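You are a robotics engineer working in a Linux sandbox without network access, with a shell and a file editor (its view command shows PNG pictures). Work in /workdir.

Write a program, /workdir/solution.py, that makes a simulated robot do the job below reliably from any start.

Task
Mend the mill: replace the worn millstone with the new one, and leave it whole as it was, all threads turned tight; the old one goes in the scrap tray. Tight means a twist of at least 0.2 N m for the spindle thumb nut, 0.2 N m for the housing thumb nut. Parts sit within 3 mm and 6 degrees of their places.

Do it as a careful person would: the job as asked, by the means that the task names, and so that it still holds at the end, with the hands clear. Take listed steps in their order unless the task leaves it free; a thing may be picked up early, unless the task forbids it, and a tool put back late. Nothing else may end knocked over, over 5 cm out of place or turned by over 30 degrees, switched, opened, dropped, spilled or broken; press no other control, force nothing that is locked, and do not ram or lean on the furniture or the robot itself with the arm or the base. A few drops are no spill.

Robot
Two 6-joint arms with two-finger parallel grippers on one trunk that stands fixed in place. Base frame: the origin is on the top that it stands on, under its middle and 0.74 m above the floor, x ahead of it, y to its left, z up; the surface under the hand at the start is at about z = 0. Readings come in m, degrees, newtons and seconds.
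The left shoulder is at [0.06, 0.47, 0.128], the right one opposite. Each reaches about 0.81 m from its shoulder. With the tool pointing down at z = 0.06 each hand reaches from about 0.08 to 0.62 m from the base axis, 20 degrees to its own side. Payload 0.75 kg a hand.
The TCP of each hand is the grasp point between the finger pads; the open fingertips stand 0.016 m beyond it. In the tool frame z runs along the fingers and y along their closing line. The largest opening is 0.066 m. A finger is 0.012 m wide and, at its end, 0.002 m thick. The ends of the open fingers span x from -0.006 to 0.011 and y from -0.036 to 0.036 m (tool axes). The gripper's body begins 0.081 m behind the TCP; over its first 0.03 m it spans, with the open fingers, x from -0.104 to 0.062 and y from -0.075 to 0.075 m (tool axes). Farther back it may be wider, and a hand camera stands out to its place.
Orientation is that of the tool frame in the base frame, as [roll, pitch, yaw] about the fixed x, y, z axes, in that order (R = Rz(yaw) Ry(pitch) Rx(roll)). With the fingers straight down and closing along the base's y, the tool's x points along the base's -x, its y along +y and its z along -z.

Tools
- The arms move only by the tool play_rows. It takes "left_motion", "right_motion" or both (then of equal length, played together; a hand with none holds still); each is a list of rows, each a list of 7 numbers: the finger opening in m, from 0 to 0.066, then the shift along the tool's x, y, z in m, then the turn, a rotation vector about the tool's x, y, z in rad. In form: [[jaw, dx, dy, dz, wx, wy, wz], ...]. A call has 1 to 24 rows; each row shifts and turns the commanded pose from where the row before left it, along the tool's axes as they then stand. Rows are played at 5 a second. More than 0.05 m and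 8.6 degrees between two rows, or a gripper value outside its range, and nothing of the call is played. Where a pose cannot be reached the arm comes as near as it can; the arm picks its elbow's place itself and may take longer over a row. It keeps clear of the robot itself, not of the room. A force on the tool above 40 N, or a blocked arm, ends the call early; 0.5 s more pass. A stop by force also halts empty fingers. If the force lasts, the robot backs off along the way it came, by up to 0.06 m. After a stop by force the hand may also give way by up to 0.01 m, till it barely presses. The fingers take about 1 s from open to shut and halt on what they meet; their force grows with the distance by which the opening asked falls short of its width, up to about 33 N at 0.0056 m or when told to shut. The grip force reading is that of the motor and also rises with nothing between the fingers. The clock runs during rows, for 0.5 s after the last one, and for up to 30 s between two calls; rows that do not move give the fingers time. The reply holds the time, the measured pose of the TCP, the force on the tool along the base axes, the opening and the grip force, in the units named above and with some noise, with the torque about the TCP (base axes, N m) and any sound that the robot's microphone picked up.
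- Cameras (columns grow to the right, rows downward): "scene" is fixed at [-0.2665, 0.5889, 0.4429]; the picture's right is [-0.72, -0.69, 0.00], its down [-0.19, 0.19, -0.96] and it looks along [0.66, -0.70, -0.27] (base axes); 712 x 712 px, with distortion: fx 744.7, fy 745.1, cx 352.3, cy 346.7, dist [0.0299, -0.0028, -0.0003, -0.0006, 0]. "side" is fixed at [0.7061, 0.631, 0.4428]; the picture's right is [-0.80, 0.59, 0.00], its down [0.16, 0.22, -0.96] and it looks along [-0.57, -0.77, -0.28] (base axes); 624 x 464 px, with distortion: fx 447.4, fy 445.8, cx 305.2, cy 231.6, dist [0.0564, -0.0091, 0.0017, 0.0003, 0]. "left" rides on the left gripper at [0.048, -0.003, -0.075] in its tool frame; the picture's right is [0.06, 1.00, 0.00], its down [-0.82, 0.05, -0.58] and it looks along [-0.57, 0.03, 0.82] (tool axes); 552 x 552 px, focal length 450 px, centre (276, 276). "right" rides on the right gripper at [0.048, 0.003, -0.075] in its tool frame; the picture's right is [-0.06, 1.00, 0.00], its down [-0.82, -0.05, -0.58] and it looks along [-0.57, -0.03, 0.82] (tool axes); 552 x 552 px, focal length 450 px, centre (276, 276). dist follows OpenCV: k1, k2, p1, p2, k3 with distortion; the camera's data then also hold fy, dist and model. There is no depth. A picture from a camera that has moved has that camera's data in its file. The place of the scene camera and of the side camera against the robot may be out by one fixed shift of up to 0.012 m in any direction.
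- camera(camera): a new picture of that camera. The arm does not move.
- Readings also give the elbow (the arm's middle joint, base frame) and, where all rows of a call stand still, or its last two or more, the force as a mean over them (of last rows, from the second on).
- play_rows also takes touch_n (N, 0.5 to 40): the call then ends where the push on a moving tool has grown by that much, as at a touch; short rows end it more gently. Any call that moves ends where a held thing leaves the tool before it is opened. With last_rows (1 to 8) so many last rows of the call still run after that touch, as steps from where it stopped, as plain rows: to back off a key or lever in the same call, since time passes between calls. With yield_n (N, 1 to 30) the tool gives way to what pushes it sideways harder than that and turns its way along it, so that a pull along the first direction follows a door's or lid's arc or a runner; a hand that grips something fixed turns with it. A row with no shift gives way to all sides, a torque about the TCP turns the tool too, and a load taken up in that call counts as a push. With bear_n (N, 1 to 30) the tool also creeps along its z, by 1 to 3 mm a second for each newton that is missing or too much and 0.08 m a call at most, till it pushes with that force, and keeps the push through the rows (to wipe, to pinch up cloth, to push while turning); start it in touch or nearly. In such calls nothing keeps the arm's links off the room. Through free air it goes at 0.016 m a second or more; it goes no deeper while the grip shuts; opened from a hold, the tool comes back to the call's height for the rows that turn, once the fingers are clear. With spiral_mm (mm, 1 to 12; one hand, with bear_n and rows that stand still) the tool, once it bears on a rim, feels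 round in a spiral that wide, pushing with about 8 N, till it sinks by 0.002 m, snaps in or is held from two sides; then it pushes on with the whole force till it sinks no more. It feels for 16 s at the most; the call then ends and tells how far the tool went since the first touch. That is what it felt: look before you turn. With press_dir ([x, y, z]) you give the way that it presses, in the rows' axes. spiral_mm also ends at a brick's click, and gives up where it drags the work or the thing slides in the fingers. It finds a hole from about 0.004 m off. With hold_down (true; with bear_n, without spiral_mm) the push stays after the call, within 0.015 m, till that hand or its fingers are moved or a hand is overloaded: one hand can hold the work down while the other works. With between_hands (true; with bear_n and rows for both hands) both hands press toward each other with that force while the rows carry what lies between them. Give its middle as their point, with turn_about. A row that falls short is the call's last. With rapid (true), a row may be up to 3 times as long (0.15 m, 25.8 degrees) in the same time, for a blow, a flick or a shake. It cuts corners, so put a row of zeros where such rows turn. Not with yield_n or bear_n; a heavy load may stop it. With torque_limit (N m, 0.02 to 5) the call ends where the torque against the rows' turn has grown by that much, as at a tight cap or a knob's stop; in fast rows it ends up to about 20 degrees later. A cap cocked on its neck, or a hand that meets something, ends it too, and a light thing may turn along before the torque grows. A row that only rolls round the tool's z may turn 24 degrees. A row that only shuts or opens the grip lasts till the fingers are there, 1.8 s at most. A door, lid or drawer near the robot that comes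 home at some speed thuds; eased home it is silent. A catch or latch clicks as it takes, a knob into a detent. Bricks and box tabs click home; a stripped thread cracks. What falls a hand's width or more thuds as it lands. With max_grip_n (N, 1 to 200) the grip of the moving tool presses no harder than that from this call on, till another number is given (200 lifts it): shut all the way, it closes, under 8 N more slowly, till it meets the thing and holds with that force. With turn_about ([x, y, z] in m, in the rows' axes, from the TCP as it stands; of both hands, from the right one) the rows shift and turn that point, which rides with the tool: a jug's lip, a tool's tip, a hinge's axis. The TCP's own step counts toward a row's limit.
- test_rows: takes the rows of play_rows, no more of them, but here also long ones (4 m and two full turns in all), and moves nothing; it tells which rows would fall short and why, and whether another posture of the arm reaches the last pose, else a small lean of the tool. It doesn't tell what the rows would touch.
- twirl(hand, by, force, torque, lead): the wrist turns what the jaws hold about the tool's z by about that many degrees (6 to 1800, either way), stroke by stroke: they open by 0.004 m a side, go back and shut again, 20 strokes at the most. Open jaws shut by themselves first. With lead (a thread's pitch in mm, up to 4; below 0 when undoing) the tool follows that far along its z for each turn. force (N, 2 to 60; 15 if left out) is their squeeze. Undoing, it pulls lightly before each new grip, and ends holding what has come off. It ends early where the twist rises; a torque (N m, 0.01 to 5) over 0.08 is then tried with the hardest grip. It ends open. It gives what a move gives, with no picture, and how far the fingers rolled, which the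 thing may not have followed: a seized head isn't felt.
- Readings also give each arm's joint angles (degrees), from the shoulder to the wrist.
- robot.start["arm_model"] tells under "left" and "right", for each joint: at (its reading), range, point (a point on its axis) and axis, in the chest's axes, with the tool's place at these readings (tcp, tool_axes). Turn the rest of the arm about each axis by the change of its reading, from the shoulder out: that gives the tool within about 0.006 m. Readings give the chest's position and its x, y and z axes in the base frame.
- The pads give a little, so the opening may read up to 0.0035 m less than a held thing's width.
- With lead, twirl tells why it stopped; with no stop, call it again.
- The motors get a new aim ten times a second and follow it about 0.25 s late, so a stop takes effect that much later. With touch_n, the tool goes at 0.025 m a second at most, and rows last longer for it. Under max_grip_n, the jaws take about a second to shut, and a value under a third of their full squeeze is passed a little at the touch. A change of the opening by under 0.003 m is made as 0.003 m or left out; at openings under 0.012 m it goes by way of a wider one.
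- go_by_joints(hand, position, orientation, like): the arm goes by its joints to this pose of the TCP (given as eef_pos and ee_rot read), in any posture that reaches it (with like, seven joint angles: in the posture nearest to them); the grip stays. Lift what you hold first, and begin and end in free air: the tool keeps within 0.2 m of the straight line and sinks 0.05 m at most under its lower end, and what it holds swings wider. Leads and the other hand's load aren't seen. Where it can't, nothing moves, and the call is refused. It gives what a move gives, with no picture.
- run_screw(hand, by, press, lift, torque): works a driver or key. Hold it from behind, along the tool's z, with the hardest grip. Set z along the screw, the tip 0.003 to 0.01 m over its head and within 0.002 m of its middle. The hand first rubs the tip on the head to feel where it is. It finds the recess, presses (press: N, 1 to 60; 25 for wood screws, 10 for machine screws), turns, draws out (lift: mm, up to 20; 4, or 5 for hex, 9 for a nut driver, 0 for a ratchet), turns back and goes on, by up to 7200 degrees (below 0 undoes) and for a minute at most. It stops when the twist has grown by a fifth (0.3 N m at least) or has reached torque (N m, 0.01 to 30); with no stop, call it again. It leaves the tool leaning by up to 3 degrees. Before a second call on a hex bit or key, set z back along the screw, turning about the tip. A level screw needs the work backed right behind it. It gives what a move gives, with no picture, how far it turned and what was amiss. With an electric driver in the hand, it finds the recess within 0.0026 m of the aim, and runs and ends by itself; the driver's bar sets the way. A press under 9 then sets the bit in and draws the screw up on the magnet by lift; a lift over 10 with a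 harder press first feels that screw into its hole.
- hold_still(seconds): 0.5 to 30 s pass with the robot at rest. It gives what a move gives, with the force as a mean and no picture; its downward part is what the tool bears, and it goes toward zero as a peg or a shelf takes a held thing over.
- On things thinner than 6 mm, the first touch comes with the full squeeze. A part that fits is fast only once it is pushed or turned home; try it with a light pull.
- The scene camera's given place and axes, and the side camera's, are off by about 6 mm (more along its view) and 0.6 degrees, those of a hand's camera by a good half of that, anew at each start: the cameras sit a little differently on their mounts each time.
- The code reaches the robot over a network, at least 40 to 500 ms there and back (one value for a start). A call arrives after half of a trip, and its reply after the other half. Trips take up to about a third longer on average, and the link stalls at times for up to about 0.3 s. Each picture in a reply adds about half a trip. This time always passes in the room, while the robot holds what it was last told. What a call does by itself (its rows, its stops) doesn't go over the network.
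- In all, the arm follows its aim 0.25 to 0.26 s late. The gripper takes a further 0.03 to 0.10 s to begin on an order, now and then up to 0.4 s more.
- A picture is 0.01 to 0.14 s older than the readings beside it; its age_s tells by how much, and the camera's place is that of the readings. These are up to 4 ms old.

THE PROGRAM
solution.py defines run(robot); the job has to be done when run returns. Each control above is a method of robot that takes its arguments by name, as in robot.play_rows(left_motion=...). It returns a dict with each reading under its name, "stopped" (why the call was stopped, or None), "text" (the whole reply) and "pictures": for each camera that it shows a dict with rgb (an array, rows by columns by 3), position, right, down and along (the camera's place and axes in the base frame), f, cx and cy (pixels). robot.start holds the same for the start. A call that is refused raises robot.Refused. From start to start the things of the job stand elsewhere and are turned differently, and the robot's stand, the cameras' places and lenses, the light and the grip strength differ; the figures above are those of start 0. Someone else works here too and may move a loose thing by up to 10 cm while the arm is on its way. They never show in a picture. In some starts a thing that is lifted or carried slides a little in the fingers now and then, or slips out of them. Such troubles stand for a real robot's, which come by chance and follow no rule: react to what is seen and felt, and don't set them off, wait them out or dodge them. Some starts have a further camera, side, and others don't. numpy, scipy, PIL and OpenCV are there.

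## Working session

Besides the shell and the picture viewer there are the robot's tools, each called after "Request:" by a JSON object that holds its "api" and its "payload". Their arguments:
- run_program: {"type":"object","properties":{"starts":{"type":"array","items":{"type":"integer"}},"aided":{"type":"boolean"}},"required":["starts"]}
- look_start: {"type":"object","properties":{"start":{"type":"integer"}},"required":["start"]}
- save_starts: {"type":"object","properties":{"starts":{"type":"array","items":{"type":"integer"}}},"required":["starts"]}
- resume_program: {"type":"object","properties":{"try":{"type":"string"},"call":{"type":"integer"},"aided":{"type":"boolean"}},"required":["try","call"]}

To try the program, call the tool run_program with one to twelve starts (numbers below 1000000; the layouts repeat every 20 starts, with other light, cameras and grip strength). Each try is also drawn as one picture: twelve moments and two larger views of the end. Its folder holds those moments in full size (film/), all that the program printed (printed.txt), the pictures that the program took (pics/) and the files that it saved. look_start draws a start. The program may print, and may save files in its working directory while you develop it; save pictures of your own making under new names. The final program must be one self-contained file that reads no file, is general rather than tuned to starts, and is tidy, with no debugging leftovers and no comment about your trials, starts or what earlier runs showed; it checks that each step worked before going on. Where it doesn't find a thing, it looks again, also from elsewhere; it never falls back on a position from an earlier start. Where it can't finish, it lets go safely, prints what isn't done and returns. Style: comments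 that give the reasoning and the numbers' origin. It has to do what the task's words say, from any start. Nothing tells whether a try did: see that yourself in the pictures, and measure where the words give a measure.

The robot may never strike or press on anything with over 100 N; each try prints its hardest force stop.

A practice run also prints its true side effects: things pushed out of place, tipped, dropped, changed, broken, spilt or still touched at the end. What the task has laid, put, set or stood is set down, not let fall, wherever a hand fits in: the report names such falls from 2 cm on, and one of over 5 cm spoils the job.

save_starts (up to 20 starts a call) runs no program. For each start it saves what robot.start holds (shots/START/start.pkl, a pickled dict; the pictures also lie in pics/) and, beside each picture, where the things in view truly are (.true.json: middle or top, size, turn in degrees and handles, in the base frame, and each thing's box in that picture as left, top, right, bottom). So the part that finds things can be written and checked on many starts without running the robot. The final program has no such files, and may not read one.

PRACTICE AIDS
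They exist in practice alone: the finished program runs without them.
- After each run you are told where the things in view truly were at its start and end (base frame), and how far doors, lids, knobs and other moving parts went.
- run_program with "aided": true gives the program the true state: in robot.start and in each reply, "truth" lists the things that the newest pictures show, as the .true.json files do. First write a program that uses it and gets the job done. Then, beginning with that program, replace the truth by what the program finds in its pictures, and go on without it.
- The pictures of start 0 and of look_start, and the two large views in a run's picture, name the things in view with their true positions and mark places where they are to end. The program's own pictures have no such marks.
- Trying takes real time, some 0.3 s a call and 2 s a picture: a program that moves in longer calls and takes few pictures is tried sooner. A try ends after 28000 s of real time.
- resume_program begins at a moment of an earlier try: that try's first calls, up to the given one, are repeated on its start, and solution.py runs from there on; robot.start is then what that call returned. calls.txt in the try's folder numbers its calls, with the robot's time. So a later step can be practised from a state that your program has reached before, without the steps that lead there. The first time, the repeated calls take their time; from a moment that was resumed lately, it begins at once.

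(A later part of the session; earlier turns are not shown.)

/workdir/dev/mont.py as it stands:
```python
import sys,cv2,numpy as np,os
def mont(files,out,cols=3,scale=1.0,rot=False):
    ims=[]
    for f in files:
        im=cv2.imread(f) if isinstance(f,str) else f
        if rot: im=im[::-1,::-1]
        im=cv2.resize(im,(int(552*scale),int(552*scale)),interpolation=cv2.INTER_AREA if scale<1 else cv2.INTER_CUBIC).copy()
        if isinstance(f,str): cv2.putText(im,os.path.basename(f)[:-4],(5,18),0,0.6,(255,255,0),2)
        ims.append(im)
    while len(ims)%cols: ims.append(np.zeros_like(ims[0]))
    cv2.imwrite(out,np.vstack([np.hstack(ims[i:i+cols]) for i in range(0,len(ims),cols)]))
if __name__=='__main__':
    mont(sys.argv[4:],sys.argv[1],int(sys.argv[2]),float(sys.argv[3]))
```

View /workdir/dev/m.png

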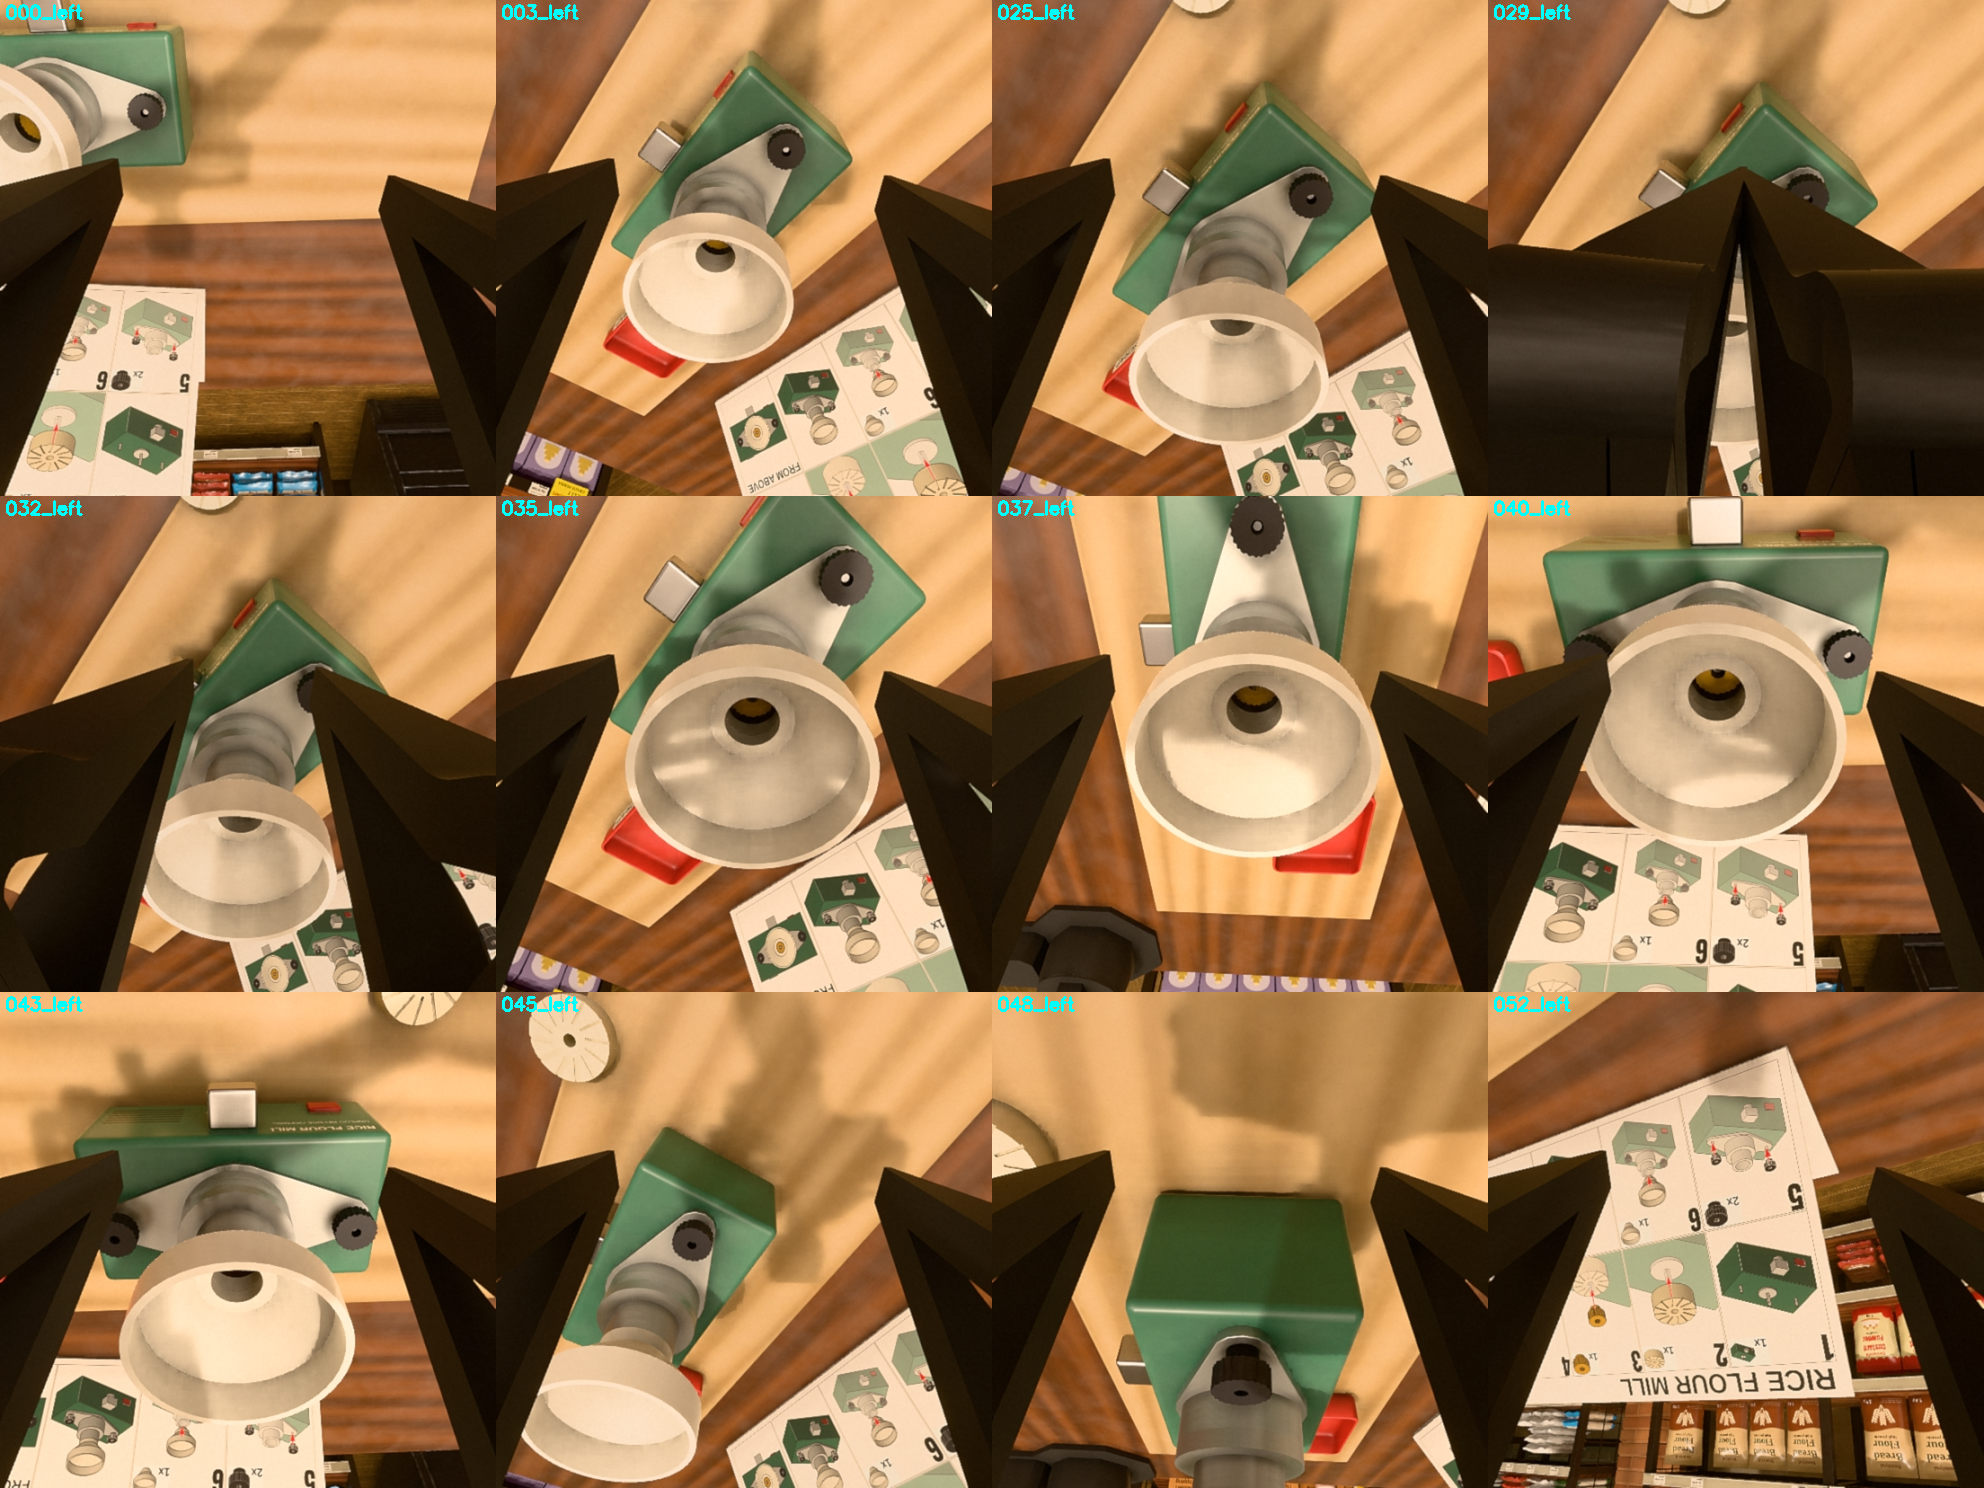

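```bash
cd /workdir; python3 dev/mont.py dev/m.png 2 1.8 runs/002_start0/pics/{043,045,048,035}_left.png
```

```text
(no output)
```

View /workdir/dev/m.png

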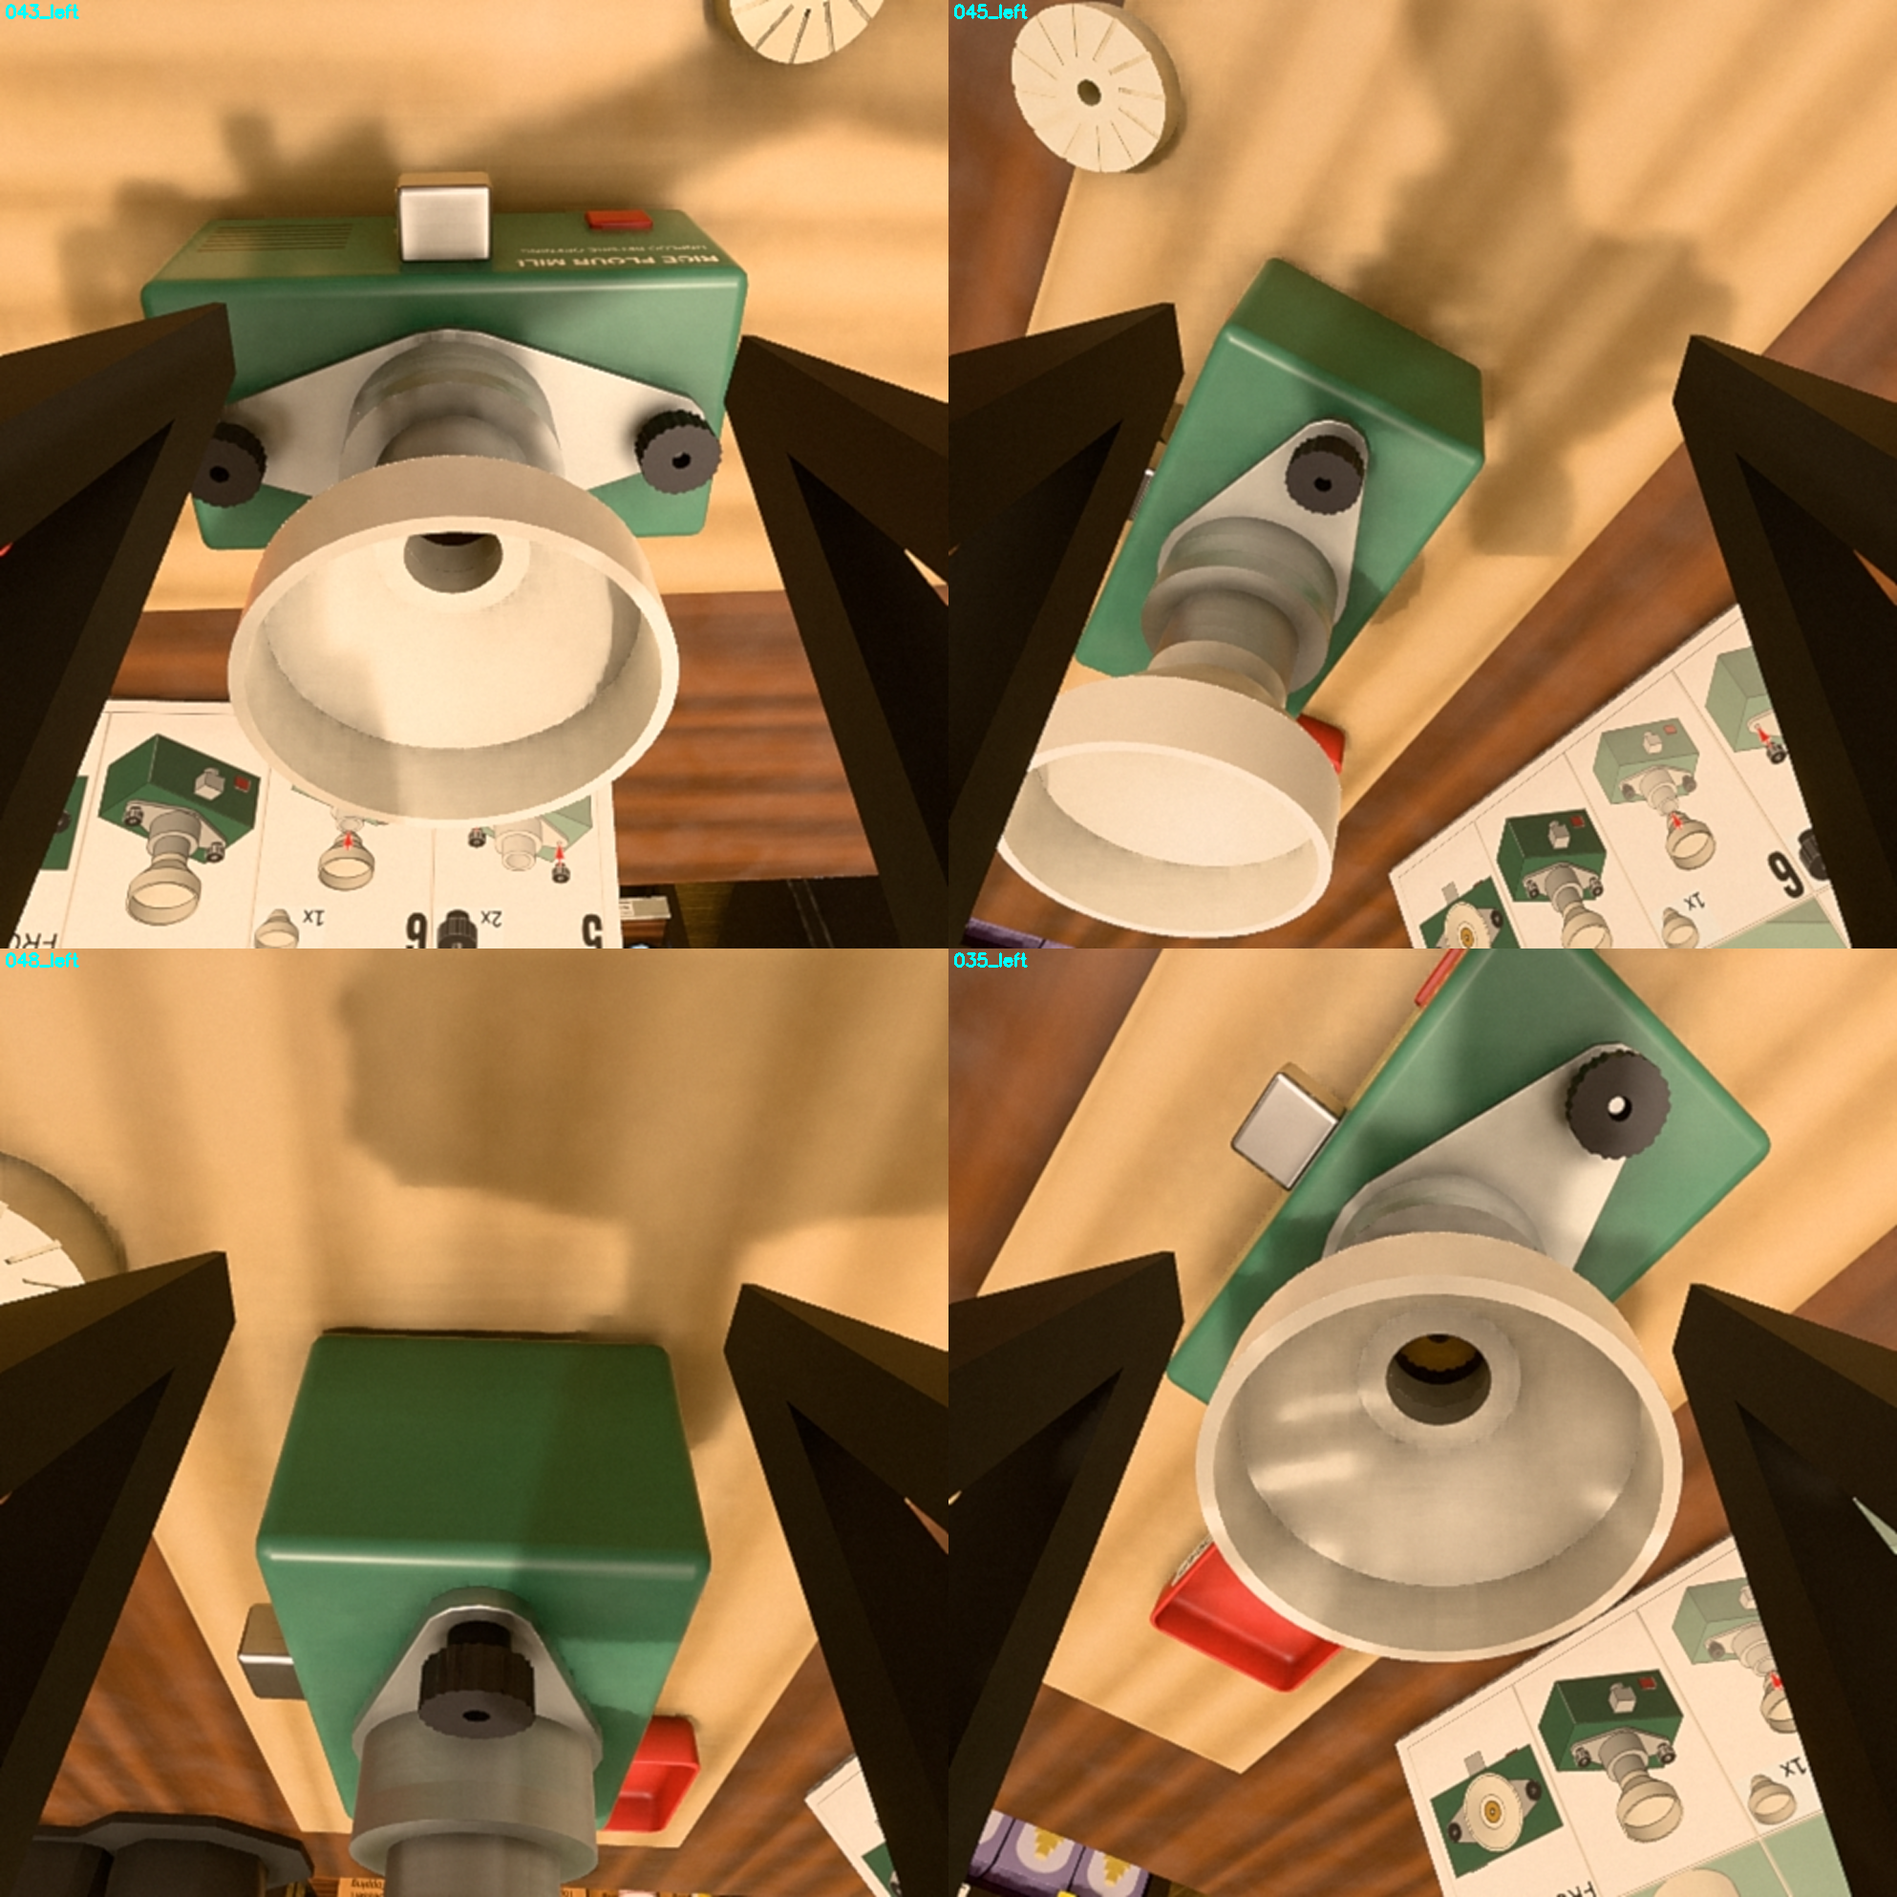

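```bash
cd /workdir; cat > dev/v0.py <<'EOF'
import cv2, numpy as np
from scipy.spatial import ConvexHull
from scipy.spatial.transform import Rotation

def turn(v): return Rotation.from_rotvec(v).as_matrix()
def frame(p=(0,0,0),R=None):
    T=np.eye(4); T[:3,3]=p
    if R is not None: T[:3,:3]=R
    return T
def inv(T): return frame(-T[:3,:3].T@T[:3,3],T[:3,:3].T)
def apply(T,X): return np.asarray(X)@T[:3,:3].T+T[:3,3]
def twist(T): return np.r_[T[:3,3],Rotation.from_matrix(T[:3,:3]).as_rotvec()]
def nudge(x): return frame(x[:3],turn(x[3:]))
def ring(r,z,y=0.,n=40):
    a=np.arange(n)*2*np.pi/n
    return np.c_[r*np.cos(a),y+r*np.sin(a),np.full(n,z)]
def lathe(*rz): return np.vstack([ring(r,z) for r,z in rz])
def block(lo,hi,r=0.):
    lo=np.array(lo)+r; hi=np.array(hi)-r
    out=[]
    q=[(1,0,0),(0,1,0),(0,0,1),(1,1,0),(1,0,1),(0,1,1),(1,1,1),(2.4,1,0),(1,2.4,0),(2.4,0,1),(1,0,2.4),(0,2.4,1),(0,1,2.4)] if r else [(1,1,1)]
    q=np.array(q,float); q/=np.linalg.norm(q,axis=1)[:,None]
    for s in np.ndindex(2,2,2):
        s=np.array(s); out.append(np.where(s,hi,lo)+r*q*(2*s-1))
    return np.vstack(out)
COL={'wood':(230,170,100),'green':(70,120,75),'grey':(190,170,145),'white':(225,205,175),'black':(50,40,35),'stone':(235,205,155),'red':(200,45,35),'brass':(170,120,25),'steel':(200,185,165),'hole':(60,45,25),'worn':(140,120,95)}
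def shade(rgb):
    l=np.log(np.asarray(rgb,np.float32)+20)
    return np.stack([0.35*l.mean(-1),l[...,0]-l[...,1],0.8*(l[...,1]-l[...,2])],-1)
SH={k:shade(v) for k,v in COL.items()}
class Piece:
    def __init__(s,pts,colour,kind='solid',name='',weight=1.):
        s.pts=pts; s.colour=colour; s.kind=kind; s.name=name; s.weight=weight
        s.planes=None
        if kind in('solid','screen'):
            e=ConvexHull(pts).equations
            s.planes=e[np.unique(np.round(e,4),axis=0,return_index=True)[1]]
def entry(piece,T,rays):
    "depth at which rays (camera frame, z=1) enter the piece"
    n=piece.planes[:,:3]@T[:3,:3].T; c=piece.planes[:,3]-n@T[:3,3]
    den=rays@n.T
    den=np.where(np.abs(den)<1e-12,1e-12,den)
    t=-c/den
    a=np.where(den<0,t,0).max(1); b=np.where(den>0,t,np.inf).min(1)
    return np.where(a<b,a,np.inf)
class View:
    def __init__(s,pic):
        s.rgb=pic['rgb']; s.f=pic['f']; s.c=np.array([pic['cx'],pic['cy']])-0.5
        s.T=frame(pic['position'],np.array([pic['right'],pic['down'],pic['along']]).T)
        u,_,v=np.linalg.svd(s.T[:3,:3]); s.T[:3,:3]=u@v
        s.sh=shade(cv2.GaussianBlur(s.rgb.astype(np.float32),(0,0),0.8))
        s.size=np.array(s.rgb.shape[1::-1])
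    def px(s,X): return X[...,:2]/X[...,2:]*s.f+s.c
    def rays(s,uv): return np.concatenate([(uv-s.c)/s.f,np.ones(uv.shape[:-1]+(1,))],-1)
    def sample(s,uv,img=None):
        uv=uv.astype(np.float32)
        return cv2.remap(s.sh if img is None else img,uv[...,0],uv[...,1],cv2.INTER_LINEAR,borderMode=cv2.BORDER_REPLICATE)
def outline(view,piece,T,gap):
    X=apply(T,piece.pts)
    if X[:,2].min()<0.01: return None
    uv=view.px(X)
    i=cv2.convexHull(uv.astype(np.float32),returnPoints=False)[:,0]; j=np.roll(i,-1)
    d=uv[j]-uv[i]; L=np.linalg.norm(d,axis=1)+1e-9; cum=np.r_[0,np.cumsum(L)]
    n=int(max(14,cum[-1]/gap)); at=(np.arange(n)+.5)*cum[-1]/n
    k=np.searchsorted(cum,at)-1; t=(at-cum[k])/L[k]; i,j=i[k],j[k]
    t=t*X[i,2]/(t*X[i,2]+(1-t)*X[j,2])
    nrm=np.c_[d[k,1],-d[k,0]]/L[k,None]
    P=piece.pts[i]*(1-t[:,None])+piece.pts[j]*t[:,None]
    if ((view.px(apply(T,P))-uv.mean(0))*nrm).sum()<0: nrm=-nrm
    return P,nrm,np.c_[i,j,t]
def edges(view,pieces,T,others=(),gap=5):
    "others: list of (piece,T)"
    solids=[(p,T) for p in pieces if p.planes is not None]+[(p,U) for p,U in others if p.planes is not None]
    P=[];N=[];K=[];IJ=[]
    for k,p in enumerate(pieces):
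        if p.kind=='screen': continue
        o=outline(view,p,T,gap)
        if o is None: continue
        uv=view.px(apply(T,o[0])); ok=((uv>4)&(uv<view.size-5)).all(1)
        P.append(o[0][ok]);N.append(o[1][ok]);K.append(np.full(ok.sum(),k));IJ.append(o[2][ok])
    P=np.vstack(P);N=np.vstack(N);K=np.concatenate(K);IJ=np.vstack(IJ)
    X=apply(T,P); uv=view.px(X)
    def cast(uv):
        r=view.rays(uv); return np.array([entry(p,U,r) for p,U in solids])
    on,out,ins=cast(uv),cast(uv+3*N),cast(uv-3*N)
    screen=np.array([p.kind=='screen' for p,_ in solids])
    own=np.array([[p is q for q in pieces] for p,_ in solids])[:,K]
    ok=np.where(own,np.inf,on).min(0)>X[:,2]-0.0008
    if screen.any(): ok&=(np.minimum(out,ins)[screen].min(0)>X[:,2])
    ok&=(np.where(own,np.inf,np.minimum(out,ins)).min(0)>X[:,2]-0.008)
    behind=np.where(np.isfinite(out.min(0)),out.argmin(0),-1)
    names=[p.colour for p,_ in solids]+['wood']
    E=np.zeros((len(P),3))
    for m in range(len(P)):
        p=pieces[K[m]]; b=names[behind[m]]
        if p.kind=='face':
            if b!=p.colour or out[:,m].min()>X[m,2]+0.008: ok[m]=False
            E[m]=(-1,0,0)
        elif p.kind=='hole': E[m]=(1,0,0)
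        elif b==p.colour: ok[m]=False
        else:
            e=SH[b]-SH[p.colour]; E[m]=e/np.linalg.norm(e)
    W=np.array([p.weight for p in pieces])[K]
    return dict(P=P[ok],N=N[ok],E=E[ok],K=K[ok],IJ=IJ[ok],W=W[ok])
def profile(view,uv,e,reach):
    t=np.arange(-reach-1,reach+2.)
    tan=e['N'][:,::-1]*[1,-1]
    line=uv[:,None]+t[:,None]*e['N'][:,None]
    c=sum(view.sample(line+k*tan[:,None]) for k in(-1.5,0,1.5))/3
    return np.einsum('ntc,nc->nt',c[:,2:]-c[:,:-2],e['E'])
def peaks(g,reach,floor=0.025):
    mid=g[:,1:-1]
    top=(mid>=g[:,:-2])&(mid>g[:,2:])&(mid>floor)&(mid>0.35*g.max(1)[:,None])
    off=0.5*(g[:,:-2]-g[:,2:])/np.minimum(g[:,:-2]-2*mid+g[:,2:],-1e-9)
    at=np.arange(-reach+1,reach)+np.clip(off,-.5,.5)
    return at,np.where(top,mid,0)
def jac(view,T,P,N):
    X=apply(T,P)
    a=np.c_[N,-(N*X[:,:2]).sum(1)/X[:,2]]*view.f/X[:,2:]
    a=a@T[:3,:3]
    return np.c_[a,np.cross(P,a)]
def fit(view,pieces,T,prior,info,others=(),reaches=(16,8,4,3)):
    for reach in reaches:
        e=edges(view,pieces,T,others)
        uv0=view.px(apply(T,e['P']))
        at,s=peaks(profile(view,uv0,e,reach+1),reach+1)
        for scale in np.geomspace(reach*0.6,max(0.6,reach*0.2),5):
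            d=at-((view.px(apply(T,e['P']))-uv0)*e['N']).sum(1)[:,None]
            w=np.sqrt(np.minimum(s,0.3)/0.3)/(1+(d/scale)**2)**2
            k=w.argmax(1); m=np.arange(len(k)); r=d[m,k]; w=w[m,k]*e['W']
            J=jac(view,T,e['P'],e['N'])
            sig=max(1.5,scale*2)
            H=J.T@(J*w[:,None])/sig**2
            x=np.linalg.solve(H+info,J.T@(w*r)/sig**2-info@twist(inv(prior)@T))
            T=T@nudge(x)
    good=(s[m,k]>0)&(np.abs(r)<1.5)
    e.update(r=r,good=good,w=w,uv=uv0+at[m,k][:,None]*e['N'],H=H,found=s[m,k]>0)
    return T,e
def draw(view,T,e,scale=2):
    im=cv2.resize(view.rgb[:,:,::-1],None,fx=scale,fy=scale,interpolation=cv2.INTER_CUBIC)
    uv=view.px(apply(T,e['P']))
    for p,g in zip(uv,e.get('good',np.ones(len(uv),bool))):
        cv2.circle(im,tuple(int(round(x)) for x in ((p+.5)*scale-.5)*16),int(1.6*16),(255,255,0) if g else (255,0,255),-1,cv2.LINE_AA,4)
    return im
def shift_search(view,pieces,T,others,reach):
    e=edges(view,pieces,T,others,gap=8); uv=view.px(apply(T,e['P']))
    b=cv2.GaussianBlur(view.sh,(0,0),3)
    gx=cv2.Sobel(b,-1,1,0)/8; gy=cv2.Sobel(b,-1,0,1)/8
    s=np.mgrid[-reach:reach+1:3,-reach:reach+1:3].reshape(2,-1).T
    q=uv[None]+s[:,None]
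    g=((view.sample(q,gx)*e['N'][:,:1]+view.sample(q,gy)*e['N'][:,1:])*e['E']).sum(-1)
    k=np.clip(g,0,0.03).sum(1).argmax()
    return frame(R=turn([-s[k,1]/view.f,s[k,0]/view.f,0]))@T
EOF
cat > dev/model0.py <<'EOF'
from v0 import *
D=dict(bx=0.055,by=0.1,bz0=0.016,br=0.005,sx=0.080,sy=0.015,sz0=0.055,sz1=0.08,pr=0.04,pe=0.014,dr=0.035,dz=0.137,nr=0.024,fz0=0.171,fz1=0.199,fr=0.05,fi=0.0465,hr=0.007,hz=0.112,kr=0.0132,kh=0.0033,ry0=0.05,ry1=0.075,rz0=0.03,rz1=0.045,rx=0.058)
def nut(D,y):
    o=np.array([0,y,0])
    return [Piece(lathe((D['hr'],0.105),(D['hr'],D['hz']))+o,'black',name='hub'),Piece(lathe((D['kr'],D['hz']),(D['kr'],0.125))+o,'black',name='knob'),
      Piece(ring(D['kr'],0.125)+o,'black','face',name='ktop')]
def mill(D):
    return [Piece(block((-D['bx'],-D['by'],D['bz0']),(D['bx'],D['by'],0.099),D['br']),'green',name='body'),
     Piece(block((-D['sx'],-D['sy'],D['sz0']),(-0.05,D['sy'],D['sz1']),0.002),'steel',name='spout',weight=0.3),
     Piece(block((-D['rx'],D['ry0'],D['rz0']),(-0.05,D['ry1'],D['rz1'])),'red',name='switch',weight=0.3),
     Piece(np.vstack([ring(r,z,y) for z in(0.099,0.105) for r,y in((D['pr'],0),(D['pe'],.076),(D['pe'],-.076))]),'grey',name='plate'),
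     Piece(lathe((D['dr'],0.105),(D['dr'],D['dz'])),'grey',name='drum'),
     Piece(lathe((D['nr'],D['dz']),(D['nr'],0.161)),'grey',name='neck'),
     Piece(lathe((D['nr'],0.161),(D['nr'],D['fz0'])),'white',name='collar'),
     Piece(lathe((D['nr'],D['fz0']),(D['fr'],D['fz1']),(D['fr'],0.221)),'white',name='funnel'),
     Piece(ring(D['fr'],0.221),'white','face',name='ftop'),
     Piece(ring(D['fi'],0.221),'white','hole',name='fin'),
     ]+nut(D,.076)+nut(D,-.076)
def fingers(o):
    out=[]
    for s in(1,-1):
        out.append(Piece(np.array([(x*w,s*(o/2+y),z) for x in(1,-1) for w,y,z in((0.007,-0.001,0.017),(0.007,0.004,0.017),(0.02,-0.001,-0.04),(0.02,0.03,-0.04))]),'black','screen'))
    return out
EOF
cat > dev/t1.py <<'EOF'
import pickle,sys
sys.path.insert(0,'dev')
from model0 import *
from mont import mont
L=pickle.load(open('runs/002_start0/log.pkl','rb'))
def pose(r,h): return frame(r[h+'_eef_pos'],Rotation.from_euler('xyz',r[h+'_ee_rot'],degrees=True).as_matrix())
M=frame((0.315,0.065,0)); ims=[]; pcs=mill(D); out=[]
for i,(k,p,R,r) in enumerate(L):
    if k!='pic': continue
    rd=L[i-1][3]; v=View(r['pictures']['left']); tool=pose(rd,'left'); ct=inv(v.T)@tool
    if rd['left_opening']<0.06 or p[0]>0.43: continue
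    oth=[(f,ct) for f in fingers(rd['left_opening'])]
    T0=inv(v.T)@M
    T=shift_search(v,pcs,T0,oth,60)
    T,e=fit(v,pcs,T,T0,np.diag([1/0.05**2]*3+[1/0.2**2]*3),oth,(24,16,8,4,3))
    true=M@inv(T)@ct
    print(p,e['good'].mean().round(2),np.round((true[:3,3]-tool[:3,3])*1000,1),np.round(np.degrees(Rotation.from_matrix(true[:3,:3]@tool[:3,:3].T).as_rotvec()),2))
    ims.append(draw(v,T,e)); out.append((r['pictures']['left'],rd,T))
mont(ims[:6],'dev/m.png',3,1.2)
pickle.dump(out,open('dev/fits1.pkl','wb'))
print(np.round(inv(ct),4))
EOF
time python3 dev/t1.py
```

```text
[0.26 0.16 0.32] 0.77 [0.1 6.  0.3] [ 0.89  2.78 -3.83]
[0.24 0.16 0.28] 0.69 [ 0.3  7.3 -0.1] [ 0.71  2.72 -3.97]
[0.28 0.1  0.27] 0.8 [1.  7.7 0.6] [ 0.78  2.81 -4.01]
[0.315 0.11  0.27 ] 0.81 [ 1.2  8.  -0.1] [ 0.29  2.85 -4.02]
[0.27  0.065 0.27 ] 0.74 [1.3 6.7 1.1] [ 1.1   2.65 -4.24]
[0.22  0.065 0.27 ] 0.59 [1.4 7.1 0.2] [ 1.37  2.34 -3.79]
[0.3  0.25 0.27] 0.6 [-2.5  5.1  1.5] [ 0.    2.77 -3.43]
[0.315 0.25  0.13 ] 0.84 [0.2 9.  1.6] [-0.79  2.2  -3.17]
[[ 5.920e-02 -8.152e-01 -5.761e-01  4.690e-02]
 [ 9.982e-01  4.870e-02  3.370e-02 -3.700e-03]
 [ 6.000e-04 -5.771e-01  8.167e-01 -7.540e-02]
 [ 0.000e+00  0.000e+00  0.000e+00  1.000e+00]]
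real	0m1.985s
user	0m2.706s
sys	0m0.180s
```

View /workdir/dev/m.png

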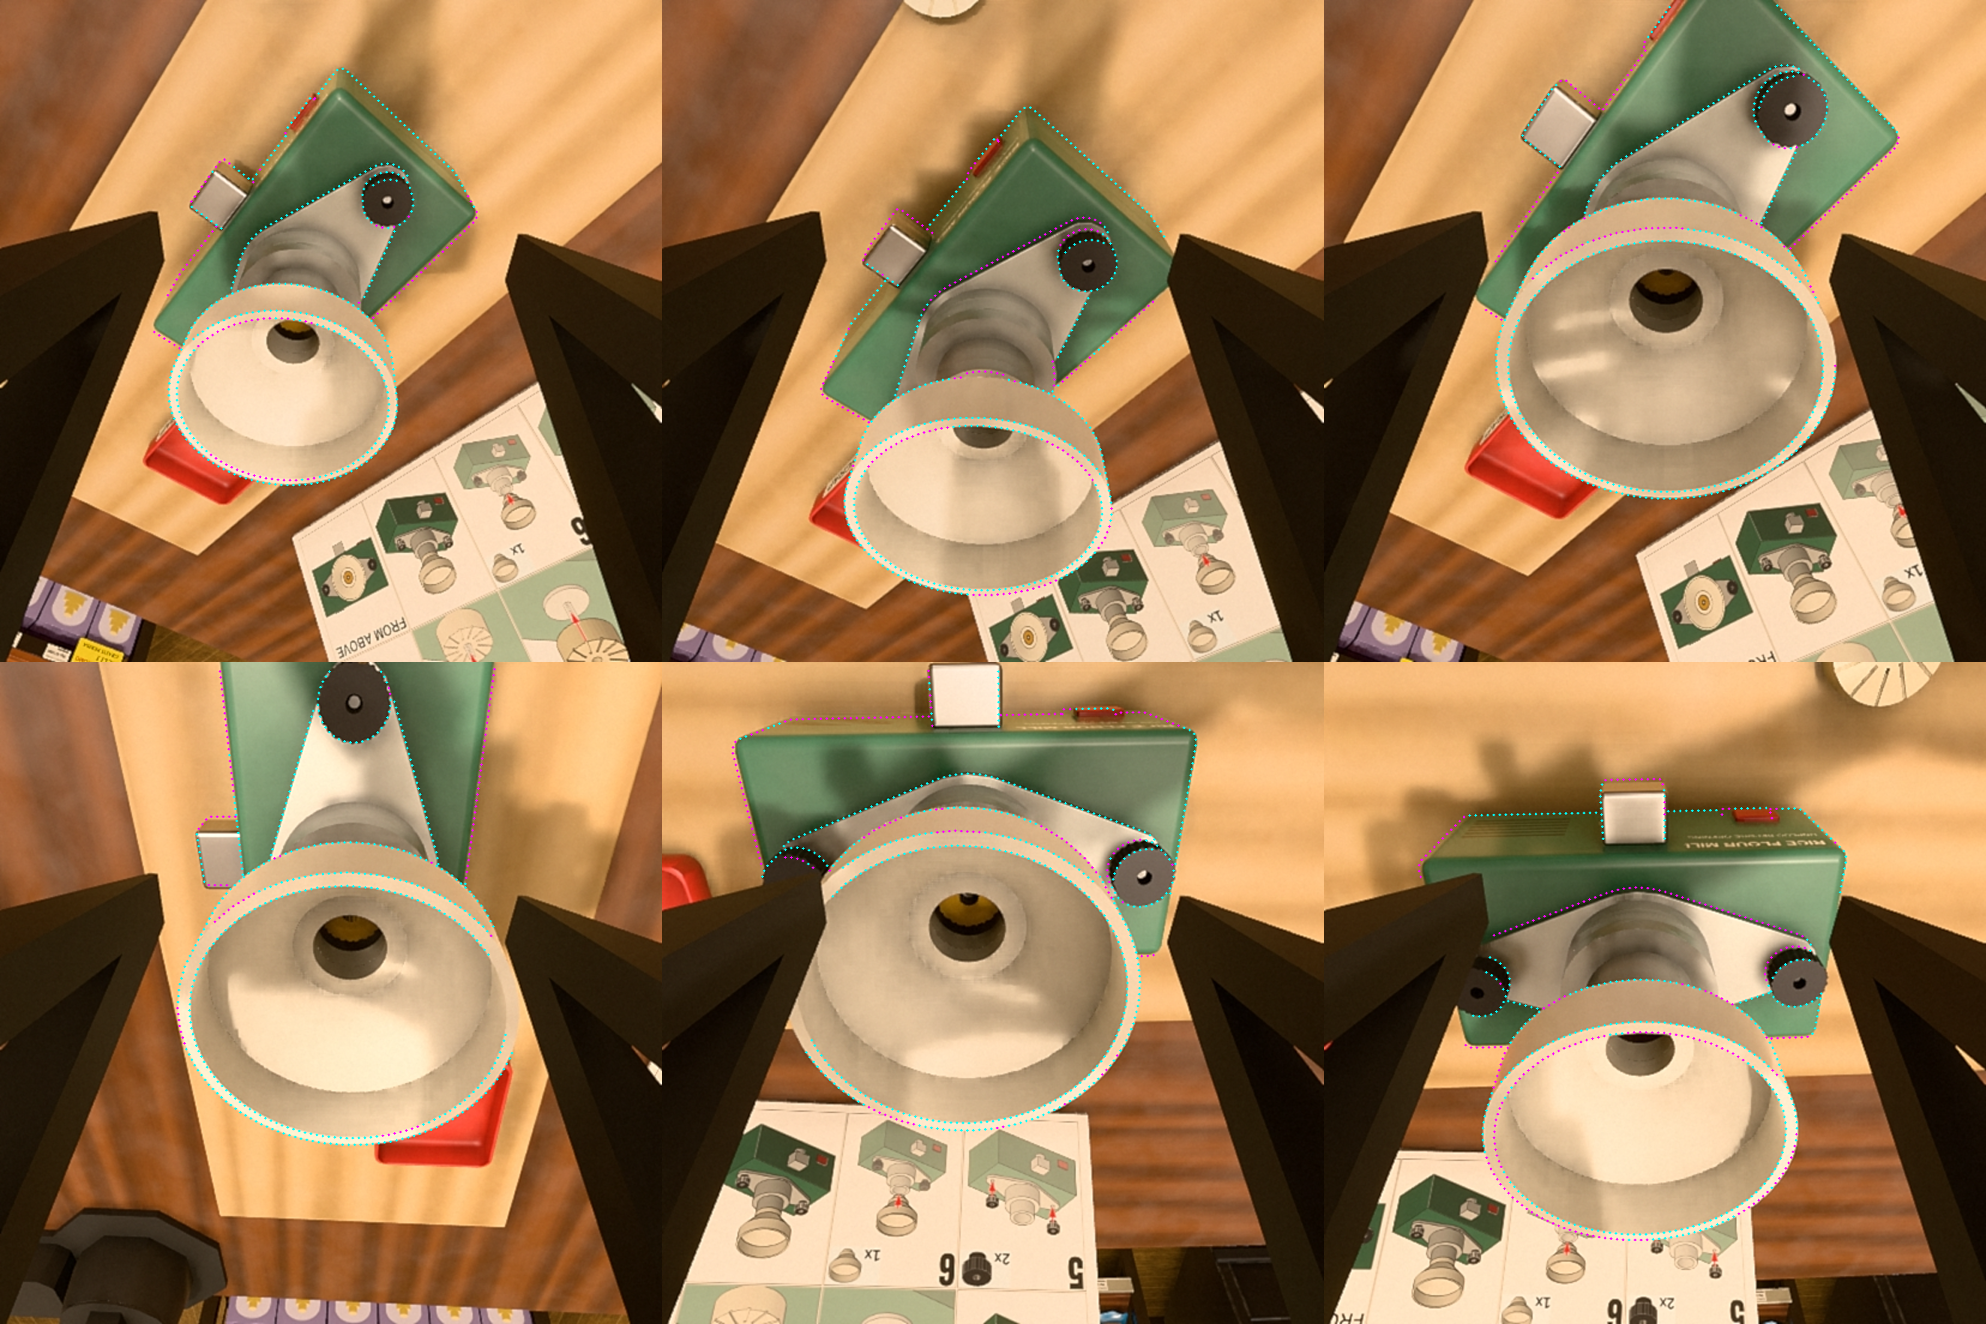

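```bash
cd /workdir; cat > dev/ba.py <<'EOF'
from v0 import *
def ba(build,D,free,items,iters=6,reaches=(8,6,4,3,3,3)):
    "items: list of dict(view,T,others,[key]); build(D,item)->pieces"
    D=dict(D); D0=dict(D)
    for it in range(iters):
        n=len(free); A=np.zeros((n,n)); b=np.zeros(n); tot=[]
        for item in items:
            pcs=build(D,item); v=item['view']
            T,e=fit(v,pcs,item['T'],item.get('prior',item['T']),item.get('info',np.eye(6)*1.),item['others'],(reaches[it],)); item['T']=T; item['e']=e
            J=jac(v,T,e['P'],e['N']); JD=np.zeros((len(J),n))
            for m,k in enumerate(free):
                D2=dict(D); D2[k]+=1e-5; p2=build(D2,item)
                dP=np.zeros((len(J),3))
                for q in np.unique(e['K']):
                    s=e['K']==q; i,j,t=e['IJ'][s].T; d=(p2[q].pts-pcs[q].pts)/1e-5
                    dP[s]=d[i.astype(int)]*(1-t[:,None])+d[j.astype(int)]*t[:,None]
                JD[:,m]=(J[:,:3]*dP).sum(1)
            w=e['w']; r=e['r']; Hpp=J.T@(J*w[:,None])+item.get('info',np.eye(6)); Hpd=J.T@(JD*w[:,None]); 
            A+=JD.T@(JD*w[:,None])-Hpd.T@np.linalg.solve(Hpp,Hpd); b+=JD.T@(w*r)-Hpd.T@np.linalg.solve(Hpp,J.T@(w*r))*0
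            tot.append(e['good'].mean())
        A+=np.eye(n)/0.003**2
        x=np.linalg.solve(A,b)
        for m,k in enumerate(free): D[k]+=x[m]
    sd=np.sqrt(np.diag(np.linalg.inv(A)))
    print(np.round(tot,2))
    print(', '.join(f'{k}={D[k]:.4f}({sd[m]*1000:.2f})' for m,k in enumerate(free)))
    return D
EOF
cat > dev/t2.py <<'EOF'
import pickle,sys
sys.path.insert(0,'dev')
from model0 import *
from ba import ba
from mont import mont
def pose(r,h): return frame(r[h+'_eef_pos'],Rotation.from_euler('xyz',r[h+'_ee_rot'],degrees=True).as_matrix())
items=[]
for pic,rd,T in pickle.load(open('dev/fits1.pkl','rb')):
    v=View(pic); ct=inv(v.T)@pose(rd,'left')
    items.append(dict(view=v,T=T,others=[(f,ct) for f in fingers(0.066)],rd=rd,ct=ct))
D=ba(lambda D,i:mill(D),D,list(D),items,iters=10,reaches=(8,8,8,6,6,4,4,3,3,3))
M=frame((0.315,0.065,0))
for it in items:
    tool=pose(it['rd'],'left'); true=M@inv(it['T'])@it['ct']
    print(np.round((true[:3,3]-tool[:3,3])*1000,1),np.round(np.degrees(Rotation.from_matrix(true[:3,:3]@tool[:3,:3].T).as_rotvec()),2))
mont([draw(i['view'],i['T'],i['e']) for i in items[4:8]],'dev/m.png',2,1.8)
for i in range(20):
    s=pickle.load(open(f'shots/{i}/start.pkl','rb'))
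    o=[]
    for h in('left','right'):
        v=View(s['pictures'][h]); tc=inv(pose(s,h))@v.T
        o+=[np.round(tc[:3,3]*1000,1),np.round(np.degrees(Rotation.from_matrix(tc[:3,:3]).as_euler('xyz')),1)]
    print(i,*o)
EOF
time python3 dev/t2.py
```

```text
[0.87 0.81 0.88 0.93 0.82 0.71 0.82 0.96]
bx=0.0545(0.10), by=0.0996(0.13), bz0=0.0160(0.31), br=0.0066(0.34), sx=0.0789(0.40), sy=0.0148(0.23), sz0=0.0592(1.73), sz1=0.0820(0.65), pr=0.0399(0.09), pe=0.0132(0.11), dr=0.0362(0.12), dz=0.1346(0.26), nr=0.0254(0.21), fz0=0.1707(1.20), fz1=0.1989(0.13), fr=0.0504(0.07), fi=0.0464(0.08), hr=0.0077(0.20), hz=0.1142(0.23), kr=0.0132(0.05), kh=0.0033(3.00), ry0=0.0513(3.00), ry1=0.0769(0.86), rz0=0.0314(2.25), rz1=0.0462(2.96), rx=0.0574(0.50)
[-0.2  7.5 -0.1] [ 0.47  2.5  -4.16]
[-0.5  7.7 -0.3] [ 0.44  2.54 -3.76]
[1.  8.2 0.6] [ 0.51  2.75 -4.23]
[ 1.   8.7 -0. ] [-0.04  2.75 -3.93]
[1.  6.9 0.7] [ 0.84  2.37 -4.07]
[ 0.9  7.3 -0.4] [ 1.13  2.01 -3.83]
[-1.2  5.2  0.4] [-0.3   2.83 -3.69]
[0.1 5.5 0.6] [-0.43  2.17 -3.17]
0 [ 47.   -3.7 -75.7] [-35.1  -0.1  86.7] [ 47.1   3.2 -74.6] [-35.1  -0.1  93.5]
1 [ 47.4  -3.6 -75.3] [-35.1  -0.   86.5] [ 47.3   3.9 -74.4] [-35.   -0.   93.3]
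2 [ 47.1  -3.2 -75.6] [-35.1  -0.1  86.6] [ 47.6   3.7 -74.5] [-35.1  -0.1  93.4]
3 [ 47.1  -3.6 -75.2] [-35.1   0.   86.6] [ 47.6   3.4 -74.5] [-35.    0.1  93.4]
4 [ 47.   -3.5 -75.5] [-35.1   0.   86.6] [ 47.4   3.6 -74.7] [-35.1  -0.   93.4]
5 [ 46.8  -3.5 -75.5] [-35.1   0.1  86.6] [ 47.4   3.3 -74.6] [-35.1   0.1  93.4]
6 [ 47.   -3.1 -75.3] [-35.    0.   86.7] [ 47.5   3.5 -74.7] [-35.    0.1  93.6]
7 [ 47.1  -3.4 -75.8] [-35.1  -0.1  86.6] [ 47.8   3.8 -74.3] [-35.1  -0.   93.4]
8 [ 47.5  -3.6 -75.5] [-35.2   0.   86.6] [ 47.5   3.5 -74.6] [-35.1  -0.   93.4]
9 [ 47.   -3.4 -75.5] [-35.2   0.1  86.6] [ 47.8   3.5 -74.8] [-35.2   0.1  93.4]
10 [ 47.   -3.6 -75.7] [-35.2   0.1  86.5] [ 47.3   3.4 -75.1] [-35.2   0.1  93.4]
11 [ 47.1  -3.6 -75.5] [-35.1   0.   86.5] [ 47.3   3.5 -74.4] [-35.2  -0.   93.3]
12 [ 47.   -3.4 -75.7] [-35.1   0.   86.5] [ 47.6   3.5 -74.9] [-35.2   0.   93.3]
13 [ 47.2  -3.3 -75.5] [-35.1  -0.   86.6] [ 47.4   3.5 -74.6] [-35.1  -0.1  93.4]
14 [ 47.2  -3.4 -75.5] [-35.1   0.   86.6] [ 47.4   3.6 -74.2] [-35.1   0.   93.5]
15 [ 46.9  -3.5 -75.7] [-35.1  -0.   86.5] [ 47.7   3.7 -74.5] [-35.2   0.   93.4]
16 [ 47.3  -3.4 -75.4] [-35.2  -0.   86.6] [ 47.4   3.3 -74.8] [-35.2  -0.   93.4]
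17 [ 47.1  -3.8 -75.4] [-35.2   0.1  86.5] [ 47.5   3.5 -74.5] [-35.2   0.1  93.4]
18 [ 47.1  -3.5 -75.7] [-35.1  -0.   86.6] [ 47.3   3.4 -74.7] [-35.1  -0.   93.5]
19 [ 47.1  -3.6 -75.3] [-35.1   0.   86.6] [ 47.5   3.7 -74.6] [-35.1   0.   93.5]
real	0m16.255s
user	0m20.788s
sys	0m0.180s
```

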